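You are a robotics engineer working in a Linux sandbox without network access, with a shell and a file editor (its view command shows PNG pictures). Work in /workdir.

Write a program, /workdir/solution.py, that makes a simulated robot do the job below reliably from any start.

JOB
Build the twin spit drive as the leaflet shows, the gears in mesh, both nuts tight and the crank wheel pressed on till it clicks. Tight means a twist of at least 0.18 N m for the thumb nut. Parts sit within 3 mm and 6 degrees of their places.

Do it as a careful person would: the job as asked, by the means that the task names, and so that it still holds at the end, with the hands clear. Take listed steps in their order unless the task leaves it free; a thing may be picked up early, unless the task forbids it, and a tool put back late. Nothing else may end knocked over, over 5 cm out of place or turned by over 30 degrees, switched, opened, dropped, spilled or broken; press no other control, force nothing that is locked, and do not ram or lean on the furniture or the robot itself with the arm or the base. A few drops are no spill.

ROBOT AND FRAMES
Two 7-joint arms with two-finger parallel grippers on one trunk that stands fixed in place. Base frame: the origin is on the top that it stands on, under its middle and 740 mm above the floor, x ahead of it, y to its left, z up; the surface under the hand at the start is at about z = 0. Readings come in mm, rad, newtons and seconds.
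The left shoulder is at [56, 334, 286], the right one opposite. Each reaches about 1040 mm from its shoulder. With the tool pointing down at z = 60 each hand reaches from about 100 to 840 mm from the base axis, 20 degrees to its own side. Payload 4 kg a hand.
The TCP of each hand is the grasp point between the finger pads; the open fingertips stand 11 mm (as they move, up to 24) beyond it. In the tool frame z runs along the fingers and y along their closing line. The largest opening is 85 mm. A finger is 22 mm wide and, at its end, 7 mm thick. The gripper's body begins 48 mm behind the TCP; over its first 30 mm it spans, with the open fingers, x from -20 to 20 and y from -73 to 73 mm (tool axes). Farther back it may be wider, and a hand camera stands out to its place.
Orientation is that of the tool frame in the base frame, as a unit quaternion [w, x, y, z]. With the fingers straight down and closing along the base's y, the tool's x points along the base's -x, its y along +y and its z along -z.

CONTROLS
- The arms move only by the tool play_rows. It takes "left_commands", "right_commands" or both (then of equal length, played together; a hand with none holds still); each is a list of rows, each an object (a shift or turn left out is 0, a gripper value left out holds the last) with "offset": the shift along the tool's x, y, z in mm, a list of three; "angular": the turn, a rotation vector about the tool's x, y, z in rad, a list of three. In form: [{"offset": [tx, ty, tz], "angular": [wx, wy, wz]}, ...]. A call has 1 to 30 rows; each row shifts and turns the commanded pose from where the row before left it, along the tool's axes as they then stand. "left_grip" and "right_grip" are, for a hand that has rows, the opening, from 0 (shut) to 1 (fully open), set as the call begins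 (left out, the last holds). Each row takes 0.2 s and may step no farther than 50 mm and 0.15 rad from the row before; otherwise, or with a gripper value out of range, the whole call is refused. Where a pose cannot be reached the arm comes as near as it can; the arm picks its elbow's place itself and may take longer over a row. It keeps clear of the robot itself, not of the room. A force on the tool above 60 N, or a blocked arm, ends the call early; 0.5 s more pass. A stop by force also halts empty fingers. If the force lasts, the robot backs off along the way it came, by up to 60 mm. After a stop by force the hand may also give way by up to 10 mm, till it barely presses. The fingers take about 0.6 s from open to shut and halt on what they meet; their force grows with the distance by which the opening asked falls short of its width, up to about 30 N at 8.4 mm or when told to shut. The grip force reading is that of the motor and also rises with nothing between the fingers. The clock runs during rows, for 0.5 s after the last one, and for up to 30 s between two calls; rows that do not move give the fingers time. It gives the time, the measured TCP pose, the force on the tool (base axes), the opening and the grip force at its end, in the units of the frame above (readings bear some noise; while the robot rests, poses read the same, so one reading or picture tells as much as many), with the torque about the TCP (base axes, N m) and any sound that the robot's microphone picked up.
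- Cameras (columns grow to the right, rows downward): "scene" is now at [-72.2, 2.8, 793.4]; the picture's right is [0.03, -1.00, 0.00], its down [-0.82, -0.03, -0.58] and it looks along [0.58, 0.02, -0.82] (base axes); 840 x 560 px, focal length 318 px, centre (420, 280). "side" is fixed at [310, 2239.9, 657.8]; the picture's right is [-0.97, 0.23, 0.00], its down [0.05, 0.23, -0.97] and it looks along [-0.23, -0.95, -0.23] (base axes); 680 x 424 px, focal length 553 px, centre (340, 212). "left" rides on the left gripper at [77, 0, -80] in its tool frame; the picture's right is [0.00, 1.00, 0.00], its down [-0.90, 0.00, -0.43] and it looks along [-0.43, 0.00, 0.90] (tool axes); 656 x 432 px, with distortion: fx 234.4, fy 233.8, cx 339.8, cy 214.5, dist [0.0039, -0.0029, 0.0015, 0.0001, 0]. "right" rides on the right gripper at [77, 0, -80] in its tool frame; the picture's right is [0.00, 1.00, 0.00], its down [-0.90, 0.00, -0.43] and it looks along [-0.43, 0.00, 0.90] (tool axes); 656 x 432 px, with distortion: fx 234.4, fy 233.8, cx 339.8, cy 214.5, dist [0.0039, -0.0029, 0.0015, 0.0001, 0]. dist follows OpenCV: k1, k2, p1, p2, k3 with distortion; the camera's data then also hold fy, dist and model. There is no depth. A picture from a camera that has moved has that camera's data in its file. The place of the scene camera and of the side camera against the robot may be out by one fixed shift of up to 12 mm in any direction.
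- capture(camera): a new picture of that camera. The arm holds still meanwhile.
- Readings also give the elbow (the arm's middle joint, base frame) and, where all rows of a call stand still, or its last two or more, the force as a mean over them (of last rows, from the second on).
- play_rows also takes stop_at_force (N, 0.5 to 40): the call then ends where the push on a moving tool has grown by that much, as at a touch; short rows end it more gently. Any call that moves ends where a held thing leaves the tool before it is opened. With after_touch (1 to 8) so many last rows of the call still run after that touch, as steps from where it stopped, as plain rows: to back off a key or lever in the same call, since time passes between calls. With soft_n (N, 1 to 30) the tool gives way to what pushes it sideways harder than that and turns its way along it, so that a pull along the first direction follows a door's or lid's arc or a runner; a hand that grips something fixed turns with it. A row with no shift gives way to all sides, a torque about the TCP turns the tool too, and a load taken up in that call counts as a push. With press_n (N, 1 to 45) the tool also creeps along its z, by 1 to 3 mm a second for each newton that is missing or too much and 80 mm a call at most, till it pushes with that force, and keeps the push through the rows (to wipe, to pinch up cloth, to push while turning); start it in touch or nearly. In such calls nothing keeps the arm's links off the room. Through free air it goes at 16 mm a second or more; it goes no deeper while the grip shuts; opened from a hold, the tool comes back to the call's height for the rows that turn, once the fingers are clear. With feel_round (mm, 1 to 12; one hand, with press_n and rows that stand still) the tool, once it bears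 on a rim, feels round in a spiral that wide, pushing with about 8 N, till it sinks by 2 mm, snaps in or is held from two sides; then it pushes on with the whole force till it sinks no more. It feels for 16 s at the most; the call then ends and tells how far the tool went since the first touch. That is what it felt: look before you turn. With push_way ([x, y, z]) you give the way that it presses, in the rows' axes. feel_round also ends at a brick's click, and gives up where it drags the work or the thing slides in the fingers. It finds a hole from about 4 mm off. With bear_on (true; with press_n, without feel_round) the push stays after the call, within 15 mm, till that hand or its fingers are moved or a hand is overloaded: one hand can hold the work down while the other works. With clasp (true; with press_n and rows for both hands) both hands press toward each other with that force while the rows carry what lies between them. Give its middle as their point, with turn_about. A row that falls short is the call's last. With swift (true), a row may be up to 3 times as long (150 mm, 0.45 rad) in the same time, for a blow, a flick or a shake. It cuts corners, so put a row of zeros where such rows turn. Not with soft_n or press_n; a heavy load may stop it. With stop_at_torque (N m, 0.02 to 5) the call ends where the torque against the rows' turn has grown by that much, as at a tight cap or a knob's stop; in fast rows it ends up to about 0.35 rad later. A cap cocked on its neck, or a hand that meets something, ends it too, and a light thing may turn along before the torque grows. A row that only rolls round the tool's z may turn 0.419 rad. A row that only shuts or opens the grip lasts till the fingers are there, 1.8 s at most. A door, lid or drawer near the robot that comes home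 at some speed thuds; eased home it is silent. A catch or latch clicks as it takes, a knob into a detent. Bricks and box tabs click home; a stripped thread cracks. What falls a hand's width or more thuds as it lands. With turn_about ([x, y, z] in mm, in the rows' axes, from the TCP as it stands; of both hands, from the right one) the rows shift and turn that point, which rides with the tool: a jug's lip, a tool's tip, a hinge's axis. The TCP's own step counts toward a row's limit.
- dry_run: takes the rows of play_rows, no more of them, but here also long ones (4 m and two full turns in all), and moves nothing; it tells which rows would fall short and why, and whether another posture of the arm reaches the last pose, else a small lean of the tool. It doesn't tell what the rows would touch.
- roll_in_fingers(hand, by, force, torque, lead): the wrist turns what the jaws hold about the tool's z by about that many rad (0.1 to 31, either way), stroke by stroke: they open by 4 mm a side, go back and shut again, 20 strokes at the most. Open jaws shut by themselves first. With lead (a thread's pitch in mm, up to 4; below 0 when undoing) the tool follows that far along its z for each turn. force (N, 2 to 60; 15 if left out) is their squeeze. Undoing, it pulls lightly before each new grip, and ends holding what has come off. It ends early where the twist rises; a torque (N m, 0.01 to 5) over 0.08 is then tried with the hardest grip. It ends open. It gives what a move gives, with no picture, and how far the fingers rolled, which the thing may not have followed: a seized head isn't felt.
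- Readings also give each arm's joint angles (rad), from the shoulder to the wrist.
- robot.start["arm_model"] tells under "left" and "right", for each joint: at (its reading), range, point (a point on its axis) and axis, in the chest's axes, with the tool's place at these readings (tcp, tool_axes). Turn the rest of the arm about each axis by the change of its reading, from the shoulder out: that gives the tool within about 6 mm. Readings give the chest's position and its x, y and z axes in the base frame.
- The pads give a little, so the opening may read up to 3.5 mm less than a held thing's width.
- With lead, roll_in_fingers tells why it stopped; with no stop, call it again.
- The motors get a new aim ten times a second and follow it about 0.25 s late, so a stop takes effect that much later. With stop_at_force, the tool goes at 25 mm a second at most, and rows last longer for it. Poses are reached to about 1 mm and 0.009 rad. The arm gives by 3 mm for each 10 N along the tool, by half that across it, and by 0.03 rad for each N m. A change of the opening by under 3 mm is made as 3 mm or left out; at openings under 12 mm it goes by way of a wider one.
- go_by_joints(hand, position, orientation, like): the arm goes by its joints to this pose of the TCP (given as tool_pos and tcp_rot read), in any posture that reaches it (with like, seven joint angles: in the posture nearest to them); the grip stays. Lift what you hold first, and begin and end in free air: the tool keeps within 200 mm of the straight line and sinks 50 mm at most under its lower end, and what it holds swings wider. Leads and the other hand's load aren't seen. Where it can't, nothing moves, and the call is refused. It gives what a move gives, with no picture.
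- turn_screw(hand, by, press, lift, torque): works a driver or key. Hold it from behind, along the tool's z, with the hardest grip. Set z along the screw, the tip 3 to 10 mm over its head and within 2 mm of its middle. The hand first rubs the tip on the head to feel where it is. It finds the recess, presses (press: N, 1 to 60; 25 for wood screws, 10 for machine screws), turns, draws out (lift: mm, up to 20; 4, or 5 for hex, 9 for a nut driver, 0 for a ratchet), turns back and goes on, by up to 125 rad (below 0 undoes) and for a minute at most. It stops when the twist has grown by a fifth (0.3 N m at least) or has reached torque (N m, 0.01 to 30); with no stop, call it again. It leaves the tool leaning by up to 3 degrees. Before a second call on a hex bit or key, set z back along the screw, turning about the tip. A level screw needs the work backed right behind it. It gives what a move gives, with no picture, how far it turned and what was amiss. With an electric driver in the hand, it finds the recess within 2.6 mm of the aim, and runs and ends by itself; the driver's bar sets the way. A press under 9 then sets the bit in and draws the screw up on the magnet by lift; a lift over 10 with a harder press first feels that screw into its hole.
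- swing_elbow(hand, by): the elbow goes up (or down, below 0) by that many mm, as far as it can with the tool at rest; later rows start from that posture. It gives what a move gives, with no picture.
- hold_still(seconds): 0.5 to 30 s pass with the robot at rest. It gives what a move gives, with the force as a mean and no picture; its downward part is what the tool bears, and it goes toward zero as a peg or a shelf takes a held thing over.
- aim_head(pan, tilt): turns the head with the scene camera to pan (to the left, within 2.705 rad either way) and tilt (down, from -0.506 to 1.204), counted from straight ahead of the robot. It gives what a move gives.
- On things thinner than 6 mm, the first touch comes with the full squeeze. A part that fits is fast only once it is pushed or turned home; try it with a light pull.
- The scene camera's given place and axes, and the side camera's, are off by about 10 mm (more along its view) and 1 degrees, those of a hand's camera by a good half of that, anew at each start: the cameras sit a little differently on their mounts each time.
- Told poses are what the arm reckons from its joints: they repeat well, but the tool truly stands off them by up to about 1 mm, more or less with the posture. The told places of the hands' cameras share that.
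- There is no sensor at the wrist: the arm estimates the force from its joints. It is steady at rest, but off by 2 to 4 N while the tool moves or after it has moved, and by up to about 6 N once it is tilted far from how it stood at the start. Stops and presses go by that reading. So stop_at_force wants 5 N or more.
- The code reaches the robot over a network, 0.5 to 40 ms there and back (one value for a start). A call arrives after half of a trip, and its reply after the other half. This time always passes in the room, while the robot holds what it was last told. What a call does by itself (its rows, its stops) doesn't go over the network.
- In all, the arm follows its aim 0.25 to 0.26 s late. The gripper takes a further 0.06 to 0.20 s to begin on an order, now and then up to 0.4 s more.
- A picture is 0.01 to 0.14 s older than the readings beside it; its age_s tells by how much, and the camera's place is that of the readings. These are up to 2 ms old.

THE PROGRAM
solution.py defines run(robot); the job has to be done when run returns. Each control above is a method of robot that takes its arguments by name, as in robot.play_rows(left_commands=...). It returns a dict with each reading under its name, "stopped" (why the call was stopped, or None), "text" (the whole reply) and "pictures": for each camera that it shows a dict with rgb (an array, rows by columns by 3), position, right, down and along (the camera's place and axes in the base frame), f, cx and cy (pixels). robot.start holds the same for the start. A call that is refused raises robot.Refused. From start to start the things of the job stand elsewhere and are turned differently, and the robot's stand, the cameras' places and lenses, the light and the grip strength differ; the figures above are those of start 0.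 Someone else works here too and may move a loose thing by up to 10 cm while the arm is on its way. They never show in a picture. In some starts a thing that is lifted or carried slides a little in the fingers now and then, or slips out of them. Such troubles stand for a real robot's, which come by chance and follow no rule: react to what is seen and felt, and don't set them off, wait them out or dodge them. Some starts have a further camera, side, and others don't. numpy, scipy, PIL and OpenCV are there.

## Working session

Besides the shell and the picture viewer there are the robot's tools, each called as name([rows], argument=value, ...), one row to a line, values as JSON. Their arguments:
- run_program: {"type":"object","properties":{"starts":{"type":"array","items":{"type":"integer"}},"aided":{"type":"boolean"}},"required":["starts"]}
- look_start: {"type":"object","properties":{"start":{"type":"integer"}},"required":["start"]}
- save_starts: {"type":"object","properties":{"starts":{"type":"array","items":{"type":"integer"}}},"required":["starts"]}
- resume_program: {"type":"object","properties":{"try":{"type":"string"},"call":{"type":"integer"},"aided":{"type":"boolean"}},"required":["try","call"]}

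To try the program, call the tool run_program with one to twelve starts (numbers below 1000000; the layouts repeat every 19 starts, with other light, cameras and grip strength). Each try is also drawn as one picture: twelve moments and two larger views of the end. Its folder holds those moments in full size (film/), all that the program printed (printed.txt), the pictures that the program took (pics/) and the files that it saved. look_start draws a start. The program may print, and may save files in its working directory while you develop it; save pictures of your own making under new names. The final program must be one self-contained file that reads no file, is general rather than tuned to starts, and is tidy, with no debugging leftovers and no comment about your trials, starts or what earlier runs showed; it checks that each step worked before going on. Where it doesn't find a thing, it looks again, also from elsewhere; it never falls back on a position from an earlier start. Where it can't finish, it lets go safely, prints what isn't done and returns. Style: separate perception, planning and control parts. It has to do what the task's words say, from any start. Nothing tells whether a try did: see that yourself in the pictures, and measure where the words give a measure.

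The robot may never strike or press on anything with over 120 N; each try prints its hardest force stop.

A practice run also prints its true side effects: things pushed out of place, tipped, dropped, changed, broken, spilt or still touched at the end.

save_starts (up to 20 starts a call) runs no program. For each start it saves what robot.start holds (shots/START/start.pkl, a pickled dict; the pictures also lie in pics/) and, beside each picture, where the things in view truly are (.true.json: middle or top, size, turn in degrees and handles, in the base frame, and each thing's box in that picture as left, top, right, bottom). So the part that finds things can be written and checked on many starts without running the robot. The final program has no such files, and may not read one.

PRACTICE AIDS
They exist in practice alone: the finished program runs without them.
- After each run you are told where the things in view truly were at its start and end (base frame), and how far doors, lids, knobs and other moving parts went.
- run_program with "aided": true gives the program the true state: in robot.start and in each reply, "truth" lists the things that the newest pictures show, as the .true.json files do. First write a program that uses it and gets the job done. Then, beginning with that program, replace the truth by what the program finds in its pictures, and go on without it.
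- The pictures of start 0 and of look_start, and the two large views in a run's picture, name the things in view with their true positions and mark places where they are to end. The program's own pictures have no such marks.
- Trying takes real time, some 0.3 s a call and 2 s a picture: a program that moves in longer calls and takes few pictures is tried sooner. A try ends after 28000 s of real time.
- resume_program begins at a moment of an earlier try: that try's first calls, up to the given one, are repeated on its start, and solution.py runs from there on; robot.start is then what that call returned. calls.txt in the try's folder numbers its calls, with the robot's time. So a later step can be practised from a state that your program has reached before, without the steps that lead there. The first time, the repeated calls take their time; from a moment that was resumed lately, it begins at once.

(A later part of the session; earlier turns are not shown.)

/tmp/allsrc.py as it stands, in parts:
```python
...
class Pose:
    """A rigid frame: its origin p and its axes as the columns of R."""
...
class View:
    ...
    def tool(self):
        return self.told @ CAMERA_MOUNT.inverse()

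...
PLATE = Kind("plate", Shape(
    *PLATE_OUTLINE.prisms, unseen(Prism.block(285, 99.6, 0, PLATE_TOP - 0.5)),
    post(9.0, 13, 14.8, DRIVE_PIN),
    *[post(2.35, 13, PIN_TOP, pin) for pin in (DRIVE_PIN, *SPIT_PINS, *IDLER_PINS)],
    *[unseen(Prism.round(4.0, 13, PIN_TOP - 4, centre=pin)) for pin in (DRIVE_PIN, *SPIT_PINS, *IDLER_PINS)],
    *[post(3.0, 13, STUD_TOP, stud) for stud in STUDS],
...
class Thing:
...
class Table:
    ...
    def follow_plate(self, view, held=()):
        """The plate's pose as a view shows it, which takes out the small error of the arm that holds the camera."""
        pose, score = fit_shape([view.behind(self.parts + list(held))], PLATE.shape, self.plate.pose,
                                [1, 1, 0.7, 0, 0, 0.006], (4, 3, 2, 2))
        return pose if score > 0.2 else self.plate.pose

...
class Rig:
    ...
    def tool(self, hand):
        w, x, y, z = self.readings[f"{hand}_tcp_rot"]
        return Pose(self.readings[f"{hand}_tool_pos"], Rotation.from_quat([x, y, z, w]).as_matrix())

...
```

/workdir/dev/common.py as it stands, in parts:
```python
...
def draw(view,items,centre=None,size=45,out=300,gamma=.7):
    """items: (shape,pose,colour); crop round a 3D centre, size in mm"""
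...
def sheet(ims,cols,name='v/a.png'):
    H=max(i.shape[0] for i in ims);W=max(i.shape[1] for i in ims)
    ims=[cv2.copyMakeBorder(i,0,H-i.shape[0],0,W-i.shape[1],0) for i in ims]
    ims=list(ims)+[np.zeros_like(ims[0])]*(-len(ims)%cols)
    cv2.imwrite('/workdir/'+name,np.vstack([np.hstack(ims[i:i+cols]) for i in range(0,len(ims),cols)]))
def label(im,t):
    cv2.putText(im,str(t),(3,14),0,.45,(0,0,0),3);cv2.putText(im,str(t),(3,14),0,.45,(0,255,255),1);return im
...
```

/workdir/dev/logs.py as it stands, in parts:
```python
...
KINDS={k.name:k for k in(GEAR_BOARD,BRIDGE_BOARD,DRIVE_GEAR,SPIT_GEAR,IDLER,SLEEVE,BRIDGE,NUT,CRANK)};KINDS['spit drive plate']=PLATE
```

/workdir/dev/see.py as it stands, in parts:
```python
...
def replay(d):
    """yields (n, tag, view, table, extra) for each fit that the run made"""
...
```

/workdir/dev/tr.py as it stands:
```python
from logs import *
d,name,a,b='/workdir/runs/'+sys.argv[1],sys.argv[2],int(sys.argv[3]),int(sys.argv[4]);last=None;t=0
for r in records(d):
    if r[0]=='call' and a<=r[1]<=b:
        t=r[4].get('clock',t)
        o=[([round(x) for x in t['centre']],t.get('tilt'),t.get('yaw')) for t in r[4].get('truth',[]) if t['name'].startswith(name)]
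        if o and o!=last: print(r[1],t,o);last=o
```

```bash
cd /workdir/dev; export OMP_NUM_THREADS=1 OPENBLAS_NUM_THREADS=1; python tr.py 018_start75 spacer 130 250; awk '$1>=204 && $1<=250' ../runs/018_start75/trace.txt | grep -v "REFUSED" | grep -v "\. go_b" | cut -c1-130 | awk '!/\. play/ || /press/' | head -50; cat > see2.py <<'E'
from see import *
want=list(map(int,sys.argv[2:]));ims=[]
for n,tag,v,T,x in replay(sys.argv[1]):
    if n>max(want): break
    if n in want and tag=='inhand':
        k=KINDS[x[0]];th=Thing(k,v.tool@Pose(*x[2]));pl=T.follow_plate(v,[th])
        ims.append(label(draw(v,[(k.shape,th.pose,(255,0,255)),(PLATE.shape,pl,(0,255,255))],None,out=1),n))
sheet(ims,2)
E
python see2.py ../runs/018_start75 141 151
```

```text
130 0 [([633, 184, 9], 90, 92.0), ([651, -51, 28], 0, -41.0)]
135 289.8 [([633, 195, 97], 90, 92.0), ([651, -51, 28], 0, -41.0)]
137 297.1 [([541, 127, 85], 119, 3.0), ([651, -51, 28], 0, -41.0)]
138 303.6 [([429, 56, 103], 176, -100.0), ([651, -51, 28], 0, -41.0)]
140 305.4 [([426, 58, 80], 175, -100.0), ([651, -51, 28], 0, -41.0)]
142 307.6 [([424, 60, 72], 174, -101.0), ([651, -51, 28], 0, -41.0)]
143 313.7 [([425, 61, 72], 174, -100.0), ([651, -51, 28], 0, -41.0)]
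144 319.9 [([425, 61, 72], 174, -101.0), ([651, -51, 28], 0, -41.0)]
145 326.0 [([425, 60, 72], 174, -101.0), ([651, -51, 28], 0, -41.0)]
146 332.2 [([425, 61, 72], 174, -101.0), ([651, -51, 28], 0, -41.0)]
147 333.5 [([425, 60, 97], 175, -101.0), ([651, -51, 28], 0, -41.0)]
148 335.5 [([427, 60, 105], 175, -116.0), ([651, -51, 28], 0, -41.0)]
150 337.3 [([426, 61, 81], 175, -116.0), ([651, -51, 28], 0, -41.0)]
152 339.5 [([426, 62, 72], 174, -116.0), ([651, -51, 28], 0, -41.0)]
154 351.8 [([427, 59, 61], 168, -120.0), ([651, -51, 28], 0, -41.0)]
155 357.9 [([427, 59, 61], 169, -120.0), ([651, -51, 28], 0, -41.0)]
157 365.6 [([426, 61, 97], 170, -120.0), ([651, -51, 28], 0, -41.0)]
158 371.3 [([649, 338, 196], 148, -41.0), ([651, -51, 28], 0, -41.0)]
159 375.9 [([753, 151, 828], 110, -38.0), ([651, -51, 28], 0, -41.0)]
160 388.4 [([604, 60, 213], 100, 78.0), ([651, -51, 28], 0, -41.0)]
161 390.4 [([497, -86, 104], 100, 98.0), ([651, -51, 28], 0, -41.0)]
163 394.4 [([496, -85, 28], 101, 99.0), ([651, -51, 28], 0, -41.0)]
164 396.1 [([495, -87, 11], 101, 99.0), ([651, -51, 28], 0, -41.0)]
165 397.0 [([495, -84, 9], 90, 89.0), ([651, -51, 28], 0, -41.0)]
177 425.3 [([496, -83, 9], 92, 91.0), ([651, -51, 28], 0, -41.0)]
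178 427.4 [([496, -87, 98], 92, 91.0), ([651, -51, 28], 0, -41.0)]
180 432.3 [([500, -87, 100], 90, 90.0), ([651, -51, 28], 0, -41.0)]
181 432.3 [([500, -87, 101], 90, 90.0), ([651, -51, 28], 0, -41.0)]
182 436.5 [([499, -88, 20], 91, 91.0), ([651, -51, 28], 0, -41.0)]
183 438.2 [([500, -88, 9], 90, 90.0), ([651, -51, 28], 0, -41.0)]
196 467.3 [([500, -87, 9], 91, 90.0), ([651, -51, 28], 0, -41.0)]
197 469.5 [([500, -81, 98], 91, 90.0), ([651, -51, 28], 0, -41.0)]
199 495.6 [([469, -87, 600], 135, -23.0), ([651, -51, 28], 0, -41.0)]
200 500.5 [([535, -187, 413], 169, -100.0), ([651, -51, 28], 0, -41.0)]
201 502.9 [([428, 58, 104], 179, -100.0), ([651, -51, 28], 0, -41.0)]
203 504.8 [([426, 59, 81], 173, -100.0), ([651, -51, 28], 0, -41.0)]
204 504.8 [([426, 59, 80], 173, -100.0), ([651, -51, 28], 0, -41.0)]
205 506.9 [([424, 61, 72], 173, -100.0), ([651, -51, 28], 0, -41.0)]
206 513.1 [([425, 61, 72], 172, -100.0), ([651, -51, 28], 0, -41.0)]
208 525.4 [([427, 58, 60], 172, -101.0), ([651, -51, 28], 0, -41.0)]
209 531.5 [([427, 58, 57], 172, -101.0), ([651, -51, 28], 0, -41.0)]
210 533.0 [([424, 61, 96], 173, -101.0), ([651, -51, 28], 0, -41.0)]
211 535.1 [([426, 62, 105], 174, -116.0), ([651, -51, 28], 0, -41.0)]
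213 536.9 [([426, 62, 81], 173, -116.0), ([651, -51, 28], 0, -41.0)]
214 536.9 [([426, 62, 81], 174, -116.0), ([651, -51, 28], 0, -41.0)]
215 539.1 [([426, 62, 72], 174, -116.0), ([651, -51, 28], 0, -41.0)]
216 545.3 [([426, 62, 72], 173, -116.0), ([651, -51, 28], 0, -41.0)]
217 551.4 [([426, 62, 72], 173, -117.0), ([651, -51, 28], 0, -41.0)]
218 557.6 [([427, 59, 61], 170, -119.0), ([651, -51, 28], 0, -41.0)]
220 565.2 [([426, 61, 98], 171, -119.0), ([651, -51, 28], 0, -41.0)]
221 569.1 [([486, -241, 739], 125, -108.0), ([651, -51, 28], 0, -41.0)]
222 577.0 [([194, -433, 885], 99, -159.0), ([651, -51, 28], 0, -41.0)]
223 580.3 [([-15, -490, 1087], 62, -132.0), ([651, -51, 28], 0, -41.0)]
224 595.3 [([503, -469, 844], 143, -97.0), ([651, -51, 28], 0, -41.0)]
225 599.9 [([713, -405, 401], 102, 10.0), ([651, -51, 28], 0, -41.0)]
226 603.8 [([496, -85, 104], 100, 98.0), ([651, -51, 28], 0, -41.0)]
228 607.9 [([497, -86, 25], 99, 97.0), ([651, -51, 28], 0, -41.0)]
229 609.6 [([496, -86, 11], 99, 96.0), ([651, -51, 28], 0, -41.0)]
230 611.2 [([496, -84, 9], 90, 89.0), ([651, -51, 28], 0, -41.0)]
239 631.9 [([496, -85, 9], 91, 91.0), ([651, -51, 28], 0, -41.0)]
240 634.0 [([496, -86, 97], 91, 91.0), ([651, -51, 28], 0, -41.0)]
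241 634.0 [([496, -87, 97], 91, 91.0), ([651, -51, 28], 0, -41.0)]
242 642.6 [([519, 2, 108], 144, -103.0), ([651, -51, 28], 0, -41.0)]
243 645.4 [([427, 58, 102], 179, -90.0), ([651, -51, 28], 0, -41.0)]
245 647.2 [([429, 56, 79], 179, -90.0), ([651, -51, 28], 0, -41.0)]
247 651.7 [([428, 57, 28], 179, -90.0), ([651, -51, 28], 0, -41.0)]
248 652.7 [([428, 58, 28], 180, -91.0), ([651, -51, 28], 0, -41.0)]
204 inhand spacer sleeve [ 9.76 -0.06 37.25] -> [ 8.85  0.02 38.54] pitch -51.7->-52.0 roll 0.0 a0.87
204 plate [-0.97 -1.25  0.83] -0.23 
205 gap 42.9
206   . play r {n: 28, press_n: 6} [413.0, 76.7, 89.3] F [-0.6, 2.4, 4.8] w 17.7 t 513.1  
207   . play r {n: 28, press_n: 6} [413.1, 76.8, 89.2] F [0.5, 0.9, 5.6] w 17.7 t 519.2  
208   . play r {n: 28, press_n: 6} [415.0, 74.0, 77.8] F [3.1, -0.1, 0.8] w 17.7 t 525.4  
209   . play r {n: 28, press_n: 6} [415.3, 73.5, 74.0] F [0.9, -1.9, 5.3] w 17.7 t 531.5  
210 plan place right [419.11  80.14  45.7 ] tilt52 open30 c11.8
212 inhand spacer sleeve [ 8.85  0.02 38.54] -> [ 9.04  0.1  38.12] pitch -52.0->-51.8 roll -0.1 a0.89
212 plate [-0.68 -0.29  0.94] -0.19 
213 gap -0.0
214 inhand spacer sleeve [ 9.04  0.1  38.12] -> [ 9.13  0.13 38.04] pitch -51.8->-51.9 roll -0.1 a0.91
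214 plate [-0.83 -0.39  1.15] -0.18 
215 gap 42.7
216   . play r {n: 28, press_n: 6} [418.9, 80.0, 89.3] F [-1.0, 3.2, 6.0] w 17.7 t 545.3  
217   . play r {n: 28, press_n: 6} [419.1, 80.0, 89.3] F [-0.5, 2.8, 5.7] w 17.7 t 551.4  
218   . play r {n: 28, press_n: 6} [419.6, 77.6, 77.6] F [1.1, -1.7, 5.6] w 17.7 t 557.6  
219   . play r {n: 28, press_n: 6} [419.6, 77.6, 77.5] F [1.1, -1.4, 6.1] w 17.7 t 563.7  
220 plan place right [419.3   79.53  45.68] tilt52 open30 c13.8
221 PRINT Trying again: the spacer sleeve does not go on.
221 plan place None
221 plan place right [480.46 -87.16  33.13] tilt38 open30 c4.4
221 PRINT While setting it down: the right arm finds no way.
221 plan place right [419.3   79.53  45.68] tilt52 open30 c13.6
223 plan place right [419.3   79.53  45.68] tilt52 open30 c14.2
223 plan place right [419.3   79.53  45.68] tilt52 open30 c15.1
223 plan place right [419.3   79.53  45.68] tilt52 open30 c16.2
223 PRINT Trying again: the spacer sleeve does not go on.
223 plan place None
223 plan place right [480.46 -87.16  33.13] tilt38 open30 c4.5
227 inhand spacer sleeve [ 9.13  0.13 38.04] -> [ 8.5   0.07 38.91] pitch -51.9->-51.2 roll -0.0 a0.65
228 gap 0.2
229 gap -1.8
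232 follow spacer sleeve [509.56 -85.45   8.84] t90.0 y89.7 L0.53
232 plan pick spacer sleeve right [479.66 -85.71  28.68] tilt35 open36 c11.5 pitch55 1s
235 follow spacer sleeve [507.67 -86.57   8.85] t90.0 y89.2 L0.52
236 gap 0.2
237 follow spacer sleeve [507.83 -85.99   8.85] t90.0 y89.3 L0.60
238 gap -0.7
241 inhand spacer sleeve [-14.43  -0.    33.06] -> [-14.31  -0.26  32.81] pitch 55.5->54.5 roll 0.1 a0.81
241 plan place right [418.12  72.44  45.69] tilt55 open30 c6.9
244 inhand spacer sleeve [-14.31  -0.26  32.81] -> [-14.28  -0.22  33.16] pitch 54.5->53.9 roll 0.1 a0.95
244 plate [ 0.98 -0.57  1.7 ] 0.1 
245 gap 0.0
246 inhand spacer sleeve [-14.28  -0.22  33.16] -> [-14.29  -0.22  33.  ] pitch 53.9->54.1 roll 0.1 a0.93
246 plate [ 1.33 -0.53  2.13] 0.17 
247 gap 0.2
250 plate [ 0.43 -0.19  1.9 ] 0.09 
250 on_post spacer sleeve [0.34 0.3  0.56] t0.2 L0.36
250 PRINT The spacer sleeve is on.
```

View /workdir/v/a.png

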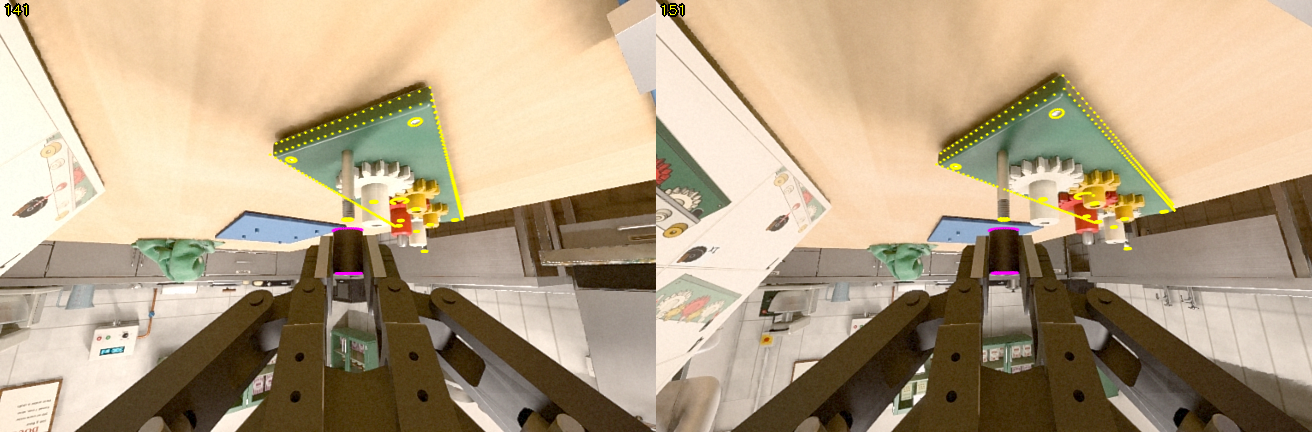

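```bash
cd /workdir && ls && ls src dev runs && wc -l src/*.py
```

```text
dev
pics
plot_layouts.py
runs
shots
solution.py
src
start0
v
dev:
brief.sh
build.sh
c1.py
c2.py
c3.py
c4.py
c5.py
c6.py
c7.py
c8.py
c9.py
cases
common.py
crop.py
drive.py
drops.py
e1.py
e2.py
e3.py
e4.py
e5.py
e6.py
e7.py
e8.py
e9.py
explib.py
explib2.py
f1.py
f2.py
f3.py
g0.py
g1.py
h0.py
h1.py
h2.py
h3.py
k0.py
logs.py
m1.py
m2.py
m3.py
m4.py
m5.py
mock.py
p1.py
p2.py
p3.py
p4.py
p5.py
r1.py
r2.py
r3.py
r4.py
r5.py
r6.py
r7.py
rec.py
s1.py
s2.py
s3.py
s4.py
see.py
see2.py
st.py
sub.py
t1.py
t2.py
tr.py
x1.py

runs:
002_start0
003_start16
004_start16
006_start16
007_start16
008_start16
009_start16
010_start16
011_start0
011_start1
011_start3
011_start5
012_start21
012_start25
012_start26
012_start27
012_start28
012_start29
012_start30
012_start31
012_start32
012_start34
012_start36
012_start37
013_start21
013_start25
014_start4
014_start8
015_start16
015_start9
016_start39
016_start43
016_start50
016_start55
017_start38
017_start48
018_start58
018_start60
018_start64
018_start68
018_start70
018_start71
018_start72
018_start75
019_start75

src:
00_head.py
10_geometry.py
20_camera.py
21_fit.py
22_things.py
23_overview.py
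30_table.py
40_kinematics.py
41_room.py
42_plans.py
43_steps.py
50_rig.py
51_arms.py
52_fitter.py
53_finisher.py
60_job.py
    21 src/00_head.py
   114 src/10_geometry.py
   221 src/20_camera.py
   176 src/21_fit.py
   184 src/22_things.py
   155 src/23_overview.py
   309 src/30_table.py
    94 src/40_kinematics.py
   127 src/41_room.py
   292 src/42_plans.py
    83 src/43_steps.py
    90 src/50_rig.py
   207 src/51_arms.py
   188 src/52_fitter.py
    87 src/53_finisher.py
   118 src/60_job.py
  2466 total
```

```bash
cd /workdir && cat src/00_head.py src/10_geometry.py src/22_things.py src/40_kinematics.py src/41_room.py
```

```text
"""Builds the twin spit drive: gears, sleeves, bridge, thumb nuts and crank wheel, in the leaflet's order.

The file has five parts: geometry, perception, planning, control and the job itself.
Lengths are in mm, angles in rad, forces in N; places are in the robot's base frame.
"""
import copy
import functools
import itertools
from collections import Counter
from dataclasses import dataclass, field, replace

import cv2
import numpy as np
from scipy.sparse.csgraph import dijkstra
from scipy.spatial.distance import cdist
from scipy.spatial.transform import Rotation

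HANDS = ("left", "right")
X, Y, Z = np.eye(3)


# ======================================================================================
# Geometry
# ======================================================================================

def unit(v):
    v = np.asarray(v, float)
    return v / np.maximum(norm(v), 1e-12)[..., None]


def norm(v):
    return np.sqrt(np.einsum("...i,...i", v, v))


def wrap(angle, period=2 * np.pi):
    """The angle nearest to zero that equals the given one up to whole periods."""
    return (angle + period / 2) % period - period / 2


def turn(vector):
    """Rotation matrix of a rotation vector."""
    return Rotation.from_rotvec(np.array(vector, float)).as_matrix()


def turn_vector(matrix):
    return Rotation.from_matrix(matrix).as_rotvec()


def turn_onto(a, b):
    """The smallest rotation that takes direction a to direction b."""
    a, b = unit(a), unit(b)
    axis = np.cross(a, b)
    if norm(axis) < 1e-9:
        return np.eye(3) if a @ b > 0 else turn(np.pi * unit(np.cross(a, [0.6, 0.8, 0.01])))
    return turn(unit(axis) * np.arctan2(norm(axis), a @ b))


def heading(angle):
    return np.stack([np.cos(angle), np.sin(angle), np.zeros_like(angle, float)], -1)


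def azimuth(v):
    return np.arctan2(v[..., 1], v[..., 0])


class Pose:
    """A rigid frame: its origin p and its axes as the columns of R."""

    def __init__(self, p=(0.0, 0.0, 0.0), R=None):
        self.p = np.array(p, float)
        self.R = np.eye(3) if R is None else np.array(R, float)

    def __matmul__(self, other):
        return Pose(self(other.p), self.R @ other.R)

    def __call__(self, points):
        return np.asarray(points, float) @ self.R.T + self.p

    def local(self, points):
        return (np.asarray(points, float) - self.p) @ self.R

    def rigid(self):
        """The same frame with its axes made exactly square."""
        return Pose(self.p, turn(turn_vector(self.R)))

    def inverse(self):
        return Pose(-self.p @ self.R, self.R.T)

    def shifted(self, by):
        return Pose(self.p + by, self.R)

    def raised(self, by):
        return self.shifted(Z * by)

    def at_height(self, z):
        return self.raised(z - self.p[2])

    def nudged(self, step):
        """Shifted by step[:3] and turned by step[3:], both along its own axes."""
        return self @ Pose(step[:3], turn(step[3:6]))

    def spun(self, angle):
        return Pose(self.p, self.R @ turn(Z * angle))

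    def spun_like(self, other, period=0.0):
        """Spun by whole periods, or by any angle if there is none, as near as can be to another frame's turn."""
        angle = azimuth((self.R.T @ turn_onto(other.axis, self.axis) @ other.R)[:, 0])
        return self.spun(angle - (wrap(angle, period) if period else 0.0))

    def towards(self, other, share):
        return Pose(self.p + share * (other.p - self.p), self.R @ turn(share * turn_vector(self.R.T @ other.R)))

    def gap(self, other):
        """Distance and angle to another frame."""
        return norm(other.p - self.p), norm(turn_vector(self.R.T @ other.R))

    @property
    def axis(self):
        return self.R[:, 2]

    @property
    def tilt(self):
        return float(np.arccos(np.clip(self.R[2, 2], -1, 1)))

    @property
    def yaw(self):
        return float(azimuth(self.R[:, 0]))


def pointing_down(yaw, pitch=0.0):
    """Tool axes for fingers that point down. The camera sits opposite to the yaw's direction;
    a positive pitch leans the hand away from the camera, which lifts the camera."""
    return turn(Z * yaw) @ turn(Y * pitch) @ np.diag([-1.0, 1.0, -1.0])


# ======================================================================================
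# Perception: the things of the job
# ======================================================================================

PLATE_TOP, PIN_TOP, STUD_TOP, SHAFT_TOP, BOARD_TOP = 15.0, 36.6, 60.0, 65.0, 10.0
DRIVE_PIN = (0.0, -4.0)
SPIT_PINS = ((78.6, -4.0), (-78.6, -4.0))
IDLER_PINS = ((39.3, 20.0), (-39.3, 20.0))
STUDS = ((124.0, -4.0), (-124.0, -4.0))


def toothed_disc(count, root, tip):
    flank = np.column_stack([np.linspace(root + 0.6, tip - 0.3, 4), [2.2, 2.15, 1.7, 0.7]])
    gap = root * heading(2 * np.pi / count * np.array([0.4, 0.6]))[:, :2]
    tooth = np.concatenate([flank * [1, -1], [[tip, 0]], flank[::-1], gap])
    outline = [tooth @ turn(Z * 2 * np.pi * k / count)[:2, :2].T for k in range(count)]
    return Prism(np.concatenate(outline), 0.5, 9.3, fine=True)


def bore(radius, height, centre=(0, 0)):
    return Prism.round(radius, 0, height, centre=centre, hole=True)


def post(radius, low, high, centre):
    """A small upright of which only the top shows clearly."""
    return Prism.round(radius, low, high, centre=centre, ends="high", fine=True)


def unseen(prism):
    prism.ends, prism.fine = "", True
    return prism


@dataclass(frozen=True)
class Waist:
    """A stretch of a part's axis at which the fingers can take it, and how wide the part is there."""
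    width: float
    low: float
    high: float


@dataclass(eq=False)
class Kind:
    """A kind of thing: its shape, its look, and how the fingers take it."""
    name: str
    shape: Shape
    colours: dict = field(default_factory=dict)     # what each colour within its outline counts for
    count: int = 1
    period: float = 0.0                             # the turn after which it looks the same; 0 if it is round
    waists: tuple = ()                              # it is held by the first to be fitted
    grip_levels: tuple = ()                         # how far down the fingertips may then reach, best first
    reversible: bool = False                        # whether it is the same upside down

    @property
    def width(self):
        return self.waists[0].width

    @property
    def height(self):
        return self.shape.corners[:, 2].max()

    @property
    def radius(self):
        return norm(self.shape.corners[:, :2]).max()

    @property
    def flip(self):
        return Pose(Z * self.height, turn(X * np.pi))

    @property
    def teeth(self):
        return round(2 * np.pi / self.period) if 0 < self.period < 1 else 0

    def rough(self):
        """Its shape without teeth and knobs, which is the same all round."""
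        return Shape(*[Prism.round(p.radii.mean(), p.low, p.high, hole=p.hole, ends=p.ends, fine=p.fine, spacing=3)
                       for p in self.shape.prisms if not p.centre.any()])

    @property
    def body(self):
        """The middle of its widest piece."""
        return Z * (self.shape.solids[0].low + self.shape.solids[0].high) / 2

    def suits(self, view):
        """How well each pixel of a view suits its colours."""
        return np.minimum(sum(share * view.colours[name] for name, share in self.colours.items()), 1)


PLATE_OUTLINE = Shape(Prism.block(289.0, 103.6, 6.0, 13.2, fine=True))
PLATE = Kind("plate", Shape(
    *PLATE_OUTLINE.prisms, unseen(Prism.block(285, 99.6, 0, PLATE_TOP - 0.5)),
    post(9.0, 13, 14.8, DRIVE_PIN),
    *[post(2.35, 13, PIN_TOP, pin) for pin in (DRIVE_PIN, *SPIT_PINS, *IDLER_PINS)],
    *[unseen(Prism.round(4.0, 13, PIN_TOP - 4, centre=pin)) for pin in (DRIVE_PIN, *SPIT_PINS, *IDLER_PINS)],
    *[post(3.0, 13, STUD_TOP, stud) for stud in STUDS],
    *[unseen(Prism.round(4.0, 13, STUD_TOP - 1.5, centre=stud)) for stud in STUDS],
    *[post(3.2, 13, 15.0, (x, y)) for x in (-134.3, 134.3) for y in (-42, 42)]))
GEAR_BOARD = Kind("gear board", Shape(
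    Prism.block(262, 190, 0, 8.8, fine=True, ends="high"), unseen(Prism.block(259, 187, 0, BOARD_TOP)),
    *[post(2.6, 8, 18, peg) for peg in ((-45.5, 49), (45.5, 49), (-92, -50), (0, -50), (92, -50))]))
BRIDGE_BOARD = Kind("bridge board", Shape(
    Prism.block(270, 190, 0, 8.8, fine=True, ends="high"), unseen(Prism.block(267, 187, 0, BOARD_TOP)),
    *[post(2.6, 8, 18, peg) for peg in ((-87.3, -5), (-33.3, -5), (-87.3, -56.7), (-33.3, -56.7), (45, -34.3))],
    *[Prism.block(10, 56, 8, 20, spacing=3, centre=(x, 58), fine=True, ends="high") for x in (-101, 101)]))

RED = {"red": 1}
GOLD = {"yellow": 1, "wood": 0.7}
BRASS = {"yellow": 1, "wood": 0.7, "white": 0.5}
DARK = {"black": 1, "white": 0.5}
PALE = {"white": 1, "wood": 0.8}
DRIVE_GEAR = Kind("drive gear", Shape(
    toothed_disc(16, 23.7, 30.6), Prism.round(11, 9.3, 36.2), Prism.round(5, 36.2, 46.5, ends=""),
    post(3.4, 46, 49.6, (0, 0))),
    RED, 1, np.pi / 8, (Waist(22.0, 9.3, 36), Waist(60.6, 0, 9.3)), (13, 18, 23))
SPIT_GEAR = Kind("spit gear", Shape(
    toothed_disc(16, 23.7, 30.8), Prism.round(11, 9.3, 39.2), bore(4.25, 40.7)),
    PALE, 2, np.pi / 8, (Waist(22.0, 9.3, 39), Waist(61.0, 0, 9.3)), (13, 18, 23))
IDLER = Kind("idler gear", Shape(
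    toothed_disc(10, 13.3, 20.3), Prism.round(8.4, 9.3, 22.7), bore(4.25, 24.2)),
    GOLD, 2, np.pi / 5, (Waist(17.2, 9.3, 23), Waist(39.8, 0, 9.3)), (11.8, 14))
SLEEVE = Kind("spacer sleeve", Shape(Prism.round(8.85, 0, 25), bore(5.3, 25)),
              DARK, 2, 0.0, (Waist(18.0, 0, 25),), (7, 11, 3), True)
BRIDGE = Kind("bearing bridge", Shape(
    Prism.block(276.6, 42.3, 0, 8, fine=True, ends="high"),
    *[bore(11.85, 8, (x, 0)) for x in (-78.6, 0, 78.6)], *[bore(4.67, 8, (x, 0)) for x in (-124, 124)]),
    PALE, 1, np.pi, (Waist(42.3, 0, 8),), (-4, -1.5, 1.8), True)
NUT = Kind("thumb nut", Shape(Prism.round(13.7, 4, 14), Prism.round(7.5, 0, 4, ends="low"), bore(4.05, 14)),
           BRASS, 2, 0.0, (Waist(27.6, 4, 14),), (4, 2.5, 6))
CRANK = Kind("crank wheel", Shape(
    Prism.round(25.8, 0, 12.3, lobes=14, depth=1.3, fine=True), bore(5.0, 12.3),
    Prism.round(5.8, 12.3, 32.5, centre=(17, 0))),
    DARK, 1, 2 * np.pi, (Waist(51.9, 0, 12.3),), (2.5, 4.5))
BOARD_PARTS = {GEAR_BOARD: (DRIVE_GEAR, SPIT_GEAR, IDLER), BRIDGE_BOARD: (BRIDGE, CRANK, NUT, SLEEVE)}

LEAFLET_SHEET = np.array([[-210, -96.5, 0], [210, -96.5, 0], [210, 56.5, 265], [-210, 56.5, 265]])


def pad_edges(opening, outline_only):
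    """The edges of both finger pads that the hand's camera sees, in the tool frame."""
    edges = [((11, 6.95, -12), (11, 6.95, -4)), ((-10.35, 0, -34), (-10.35, 0, -6)),
             ((-6, 0, 0), (6, 0, 0)), ((10.5, 1.5, -2.1), (10.5, 6, -2.1))]
    if not outline_only:
        edges += [((11, 1.92, -35), (11, 1.92, -5)), ((11, 2, -37), (11, 6, -37)), ((-8, 0, -37.4), (8, 0, -37.4))]
    edges = np.array(edges) + [0, opening / 2, fingertip(opening)]
    return Wires(np.concatenate([edges, edges * [1, -1, 1]]))


@dataclass(eq=False)
class Thing:
    kind: Kind
    pose: Pose
    fitted: bool = False

    @property
    def centre(self):
        return self.pose(self.kind.body)

    @property
    def corners(self):
        return self.pose(self.kind.shape.corners)

    @property
    def solids(self):
        return [self.pose(prism.corners()) for prism in self.kind.shape.solids]

    def distance(self, points):
        return self.kind.shape.distance(self.pose.local(points))

    def righted(self):
        """The part as it stands after falling back onto its foot, unless it leans too far for that."""
        pivot, R = self.corners[self.corners[:, 2].argmin()], turn_onto(self.pose.axis, Z)
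        pose = Pose(pivot + R @ (self.pose.p - pivot), R @ self.pose.R).at_height(pivot[2])
        return Thing(self.kind, pose if self.pose.tilt < 1.1 else self.pose)


def leaflet_distance(pose, points):
    """A lower bound of the distance from the leaflet and its stand."""
    x, y, z = np.moveaxis(pose.local(points), -1, 0)
    front = np.max([0.5 * z - 0.866 * (y + 96.5), z - 265, 0.989 * (y - 96.5) + 0.149 * z,
                    0.707 * (z + y - 321.5), 0.87 * (z - 265) - 0.5 * (y - 56.5)], 0)
    return np.where(front > 0, np.hypot(front, np.maximum(np.abs(x) - 210, 0)), np.maximum(front, np.abs(x) - 210))


# ======================================================================================
# Planning: the arms' postures, and the room that they need
# ======================================================================================

class ArmModel:
    """Forward and inverse kinematics of one arm, for many postures at once."""

    def __init__(self, model, chest):
        points = chest(np.array(model["point"] + [model["tcp"]]))
        axes = unit(np.array(model["axis"]) @ chest.R.T)
        tool = chest.R @ np.array(model["tool_axes"]).T
        for i, angle in enumerate(model["at"]):
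            back = turn(-axes[i] * angle)
            points[i + 1:] = (points[i + 1:] - points[i]) @ back.T + points[i]
            axes[i + 1:] = axes[i + 1:] @ back.T
            tool = back @ tool
        self.points, self.axes, self.tool = points, axes, turn(turn_vector(tool))
        self.low, self.high = np.array(model["range"]).T
        self.signs = np.sign(axes[:, 1] + axes[:, 2])
        self.shoulder = np.array([*points[0, :2], points[1, 2]])
        self.upper, self.fore, self.hand = np.diff(points[[1, 3, 5, 7], 2])

    def forward(self, q):
        """The joints' points with the TCP last, the joints' axes, and the tool's axes."""
        q = np.atleast_2d(q)
        R = np.broadcast_to(np.eye(3), (len(q), 3, 3))
        points, axes = [np.broadcast_to(self.points[0], (len(q), 3))], []
        for i in range(7):
            axes.append(R @ self.axes[i])
            R = R @ turn(q[:, i, None] * self.axes[i])
            points.append(points[-1] + R @ (self.points[i + 1] - self.points[i]))
        return np.stack(points, 1), np.stack(axes, 1), R @ self.tool

    def pose(self, q):
        points, _, R = self.forward(q)
        return Pose(points[0, 7], R[0])

    def settle(self, q, p, R, rounds=6):
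        """The postures nearest to q that put the tool at p, R, and which of them do so within range."""
        q = np.array(q, float)
        for left in range(rounds, -1, -1):
            points, axes, tool = self.forward(q)
            error = np.concatenate([(p - points[:, 7]) / 300, turn_vector(R @ tool.transpose(0, 2, 1))], 1)
            if not left:
                return q, (norm(error) < 0.004) & (self.margin(q) > 0)
            J = np.concatenate([np.cross(axes, points[:, 7:] - points[:, :7]) / 300, axes], 2)
            step = (J @ np.linalg.solve(J.transpose(0, 2, 1) @ J + 1e-4 * np.eye(6), error[..., None]))[..., 0]
            q += step / np.maximum(1, np.abs(step).max(1, keepdims=True) / 0.4)

    def margin(self, q):
        return np.minimum(q - self.low, self.high - q).min(-1)

    def room_to_spin(self, q):
        """How far the last joint can turn the tool forward about its z."""
        return self.high[6] - q[6] if self.axes[6] @ self.tool[:, 2] > 0 else q[6] - self.low[6]

    def postures(self, p, R, swivels):
        """All postures for the tool poses p, R with the elbow swung by the swivels from its highest place.
        Returns them with the number of the pose that each belongs to."""
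        which = np.repeat(np.arange(len(p)), len(swivels))
        swivel = np.tile(swivels, len(p))[:, None]
        line = p[which] - self.hand * R[which][:, :, 2] - self.shoulder
        near = norm(line) < self.upper + self.fore - 2
        which, swivel, line = which[near], swivel[near], line[near]
        if not len(which):
            return np.zeros((0, 7)), which
        span, along = norm(line)[:, None], unit(line)
        foot = np.minimum((self.upper ** 2 - self.fore ** 2 + span ** 2) / (2 * span), self.upper - 0.1)
        side = unit(np.cross(Z, along))
        out = np.cos(swivel) * np.cross(along, side) + np.sin(swivel) * side
        elbow = foot * along + np.sqrt(self.upper ** 2 - foot ** 2) * out
        upper, fore = unit(elbow), unit(line - elbow)
        hinge = unit(np.cross(upper, fore))
        bend = np.arccos(np.clip((upper * fore).sum(1), -1, 1))[:, None]
        shoulder = np.stack([np.cross(hinge, upper), hinge, upper], 2)
        wrist = np.stack([np.cross(hinge, fore), hinge, fore], 1) @ R[which] @ self.tool.T
        q = np.concatenate([np.concatenate([a, bend, b], 1)
                            for a in self._ball_angles(shoulder) for b in self._ball_angles(wrist)])
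        q, which = wrap(q * self.signs), np.tile(which, 4)
        fit = self.margin(q) > -0.05
        if not fit.any():
            return np.zeros((0, 7)), which[fit]
        q, ok = self.settle(q[fit], p[which[fit]], R[which[fit]], 4)
        return q[ok], which[fit][ok]

    @staticmethod
    def _ball_angles(R):
        """Both sets of z-y-z angles of rotations."""
        first = np.arctan2(R[:, 1, 2], R[:, 0, 2])
        middle = np.arccos(np.clip(R[:, 2, 2], -1, 1))
        last = np.arctan2(R[:, 2, 1], -R[:, 2, 0])
        return np.stack([first, middle, last], 1), np.stack([first + np.pi, -middle, last + np.pi], 1)


HAND_POINTS = np.concatenate([box_points(low, high, 14) for low, high in (
    ((-20, -64, -78), (20, 64, -50)), ((-38, -42, -160), (38, 42, -78)), ((-44, -44, -330), (44, 44, -160)),
    ((54, -23, -110), (100, 23, -68)), ((-63, -25, -137), (-36, 25, -88)), ((40, -48, -195), (88, 48, -135)))])
HAND_BALLS = np.array([[0, 0, -240, 56], [0, 0, -170, 56], [0, 0, -105, 62], [70, 0, -160, 50], [77, 0, -88, 38],
                       [0, 32, -42, 36], [0, -32, -42, 36], [0, 18, 4, 24], [0, -18, 4, 24]], float)
BALL_EXCESS = 8.0       # by how much two sets of balls overstate the robot's bulk
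HEAD_POST = np.column_stack([np.linspace([-25, 0, 40], [-75, 0, 820], 12), np.full(12, 55)])


def placed(points, p, R):
    """Points of the tool frame, for each of many tool poses."""
    return p[:, None] + points @ R.transpose(0, 2, 1)


def arm_balls(model, q):
    """Balls that cover an arm, as centres with the radius last: those of its base, its links and its hand."""
    points, axes, R = model.forward(q)
    shoulder, elbow, wrist = (points[:, i] for i in (1, 3, 5))
    base = np.linspace(shoulder * [1, 1, 0], shoulder, 5, axis=1)[:, 1:]
    links = np.concatenate([np.linspace(shoulder, elbow, 9, axis=1)[:, 1:], np.linspace(elbow, wrist, 6, axis=1)[:, 1:]], 1)
    bulge = 16 * axes[:, [1] * 4 + [3] * 7 + [5] * 2]
    groups = ((base, [52, 52, 58, 58]), (np.concatenate([links + bulge, links - bulge], 1), 51),
              (placed(HAND_BALLS[:, :3], points[:, 7], R), HAND_BALLS[:, 3]))
    return [np.dstack([centres, np.broadcast_to(radii, centres.shape[:2])]) for centres, radii in groups]


def ball_gaps(balls, others):
    """The least gap between each set of balls and some balls that stand still."""
    gaps = (cdist(others[:, :3], balls[..., :3].reshape(-1, 3)) - others[:, 3:]).min(0)
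    return (gaps.reshape(balls.shape[:2]) - balls[..., 3]).min(1)


class ArmSpace:
    """Where one arm may go while the other stands still."""
    SWIVELS = np.array([0, -0.4, 0.4, -0.9, 0.9])

    def __init__(self, model, joints, other_balls, heights, leaflet, shunned=()):
        """shunned: postures from which the work has gone wrong before."""
        self.model, self.joints, self.heights, self.leaflet = model, np.array(joints, float), heights, leaflet
        self.fixed, self.shunned = np.concatenate([other_balls, HEAD_POST]), shunned

    def arm_room(self, q):
        """How far the arm stays from the leaflet, the table, the rest of the robot and itself."""
        base, links, hand = arm_balls(self.model, q)
        own = np.concatenate([base, links[:, 1:6:2]], 1)
        to_self = (norm(hand[:, :, None, :3] - own[:, None, :, :3]) - hand[..., 3:] - own[:, None, :, 3]).min((1, 2))
        gaps = [np.minimum(ball_gaps(np.concatenate([links, hand], 1), self.fixed), to_self) + BALL_EXCESS,
                links[..., 0].min(1) + 170, (links[..., 2] - links[..., 3]).min(1) - CLUTTER_TOP]
        if self.leaflet is None:
            outer = np.concatenate([links[:, 2:13], links[:, 15:]], 1)
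            gaps.append((outer[..., 2] - outer[..., 3]).min(1) - LEAFLET_SHEET[2, 2])
        else:
            gaps.append((leaflet_distance(self.leaflet, links[..., :3]) - links[..., 3]).min(1))
        return np.min(gaps, 0)

    def travel_room(self, q, carried):
        """The room of the arm, and of the hand and what it carries above all that stands on the table."""
        points, _, R = self.model.forward(q)
        moved = placed(np.concatenate([HAND_POINTS[::3], carried]), points[:, 7], R)
        above = np.minimum(self.heights.room(moved, 22) - 8, moved[..., 2].min(1) - CLUTTER_TOP)
        return np.minimum(self.arm_room(q), above)

    def strain(self, q):
        """How awkward postures are: near a limit, stretched out, low in the elbow or near other things."""
        room, margin = self.arm_room(q), self.model.margin(q)
        cost = (3 * ramp(margin, 0.4, 0.1) + 3 * ramp(np.abs(q[:, 3]), 0.7, 0.2) + 2 * ramp(np.abs(q[:, 5]), 0.4, 0.1)
                + 3 * ramp(room, 45, 8) + (700 - self.model.forward(q)[0][:, 3, 2]) / 250)
        return np.where((room > 8) & (margin > 0.06), cost, np.inf)

    def best_postures(self, p, R, rise):
        """For tool poses that are reached by a straight move from p + rise: the posture there, and its cost."""
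        joints, costs = np.zeros((len(p), 7)), np.full(len(p), np.inf)
        q, which = self.model.postures(p, R, self.SWIVELS)
        if len(q):
            above, ok = self.model.settle(q, (p + rise)[which], R[which], 4)
            change = np.abs(above - self.joints)
            cost = np.maximum(self.strain(q), self.strain(above)) + 0.3 * change.max(1) + 0.15 * change[:, :6].sum(1)
            cost += sum(4 * ramp(np.abs(above - posture).max(1), 0.6, 0.2) for posture in self.shunned)
            cost[~ok | (np.abs(above - q).max(1) > 0.9)] = np.inf
            for i in np.argsort(-cost):
                joints[which[i]], costs[which[i]] = above[i], cost[i]
        return joints, costs

    def route(self, goal, carried, seed=0):
        """Postures that lead to the goal by straight moves of the joints, or None."""
        ends = np.array([self.joints, goal])
        slack = min(0.0, self.travel_room(ends, carried).min() - 1)
        if not seed and self._passable(*ends, carried, slack):
            return [goal]
        points, _, R = self.model.forward(ends)
        nodes, chance = [ends], np.random.default_rng(seed)
        for lift in (0, 40, 100, 180, 260):
            raised, _ = self.model.settle(ends, points[:, 7] + lift * Z, R)
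            nodes.append(np.linspace(*raised, 5)[(lift == 0):5 - (lift == 0)])
        nodes.append(np.concatenate(nodes)[chance.integers(0, 25, 250)] + chance.normal(0, 0.45, (250, 7)))
        nodes = np.concatenate(nodes)
        usable = (self.model.margin(nodes) > 0.08) & (self.travel_room(nodes, carried) > slack)
        usable &= chance.random(len(nodes)) > 0.15 * seed
        usable[:2] = True
        nodes = nodes[usable][:110]
        lengths = np.abs(nodes[:, None] - nodes).max(2) + 0.1 * norm(nodes[:, None] - nodes) + 0.3
        lengths[0, 1] = lengths[1, 0] = 0
        checked = set()
        for _ in range(600):
            before = dijkstra(lengths, indices=1, return_predecessors=True)[1]
            path = [0]
            while path[-1] not in (1, -9999):
                path.append(before[path[-1]])
            if path[-1] != 1:
                return None
            for a, b in itertools.pairwise(path):
                if (a, b) not in checked and not self._passable(nodes[a], nodes[b], carried, slack):
                    lengths[a, b] = lengths[b, a] = 0
                    break
                checked.add((a, b))
            else:
                return list(nodes[path[1:]])
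        return None

    def _passable(self, a, b, carried, slack):
        q = np.linspace(a, b, int(norm(b - a) / 0.07) + 3)
        tcp = self.model.forward(q)[0][:, 7]
        strays = norm(tcp - np.linspace(tcp[0], tcp[-1], len(q))).max() > 160
        sinks = tcp[:, 2].min() < tcp[[0, -1], 2].min() - 35
        return not strays and not sinks and self.travel_room(q, carried).min() > slack
```

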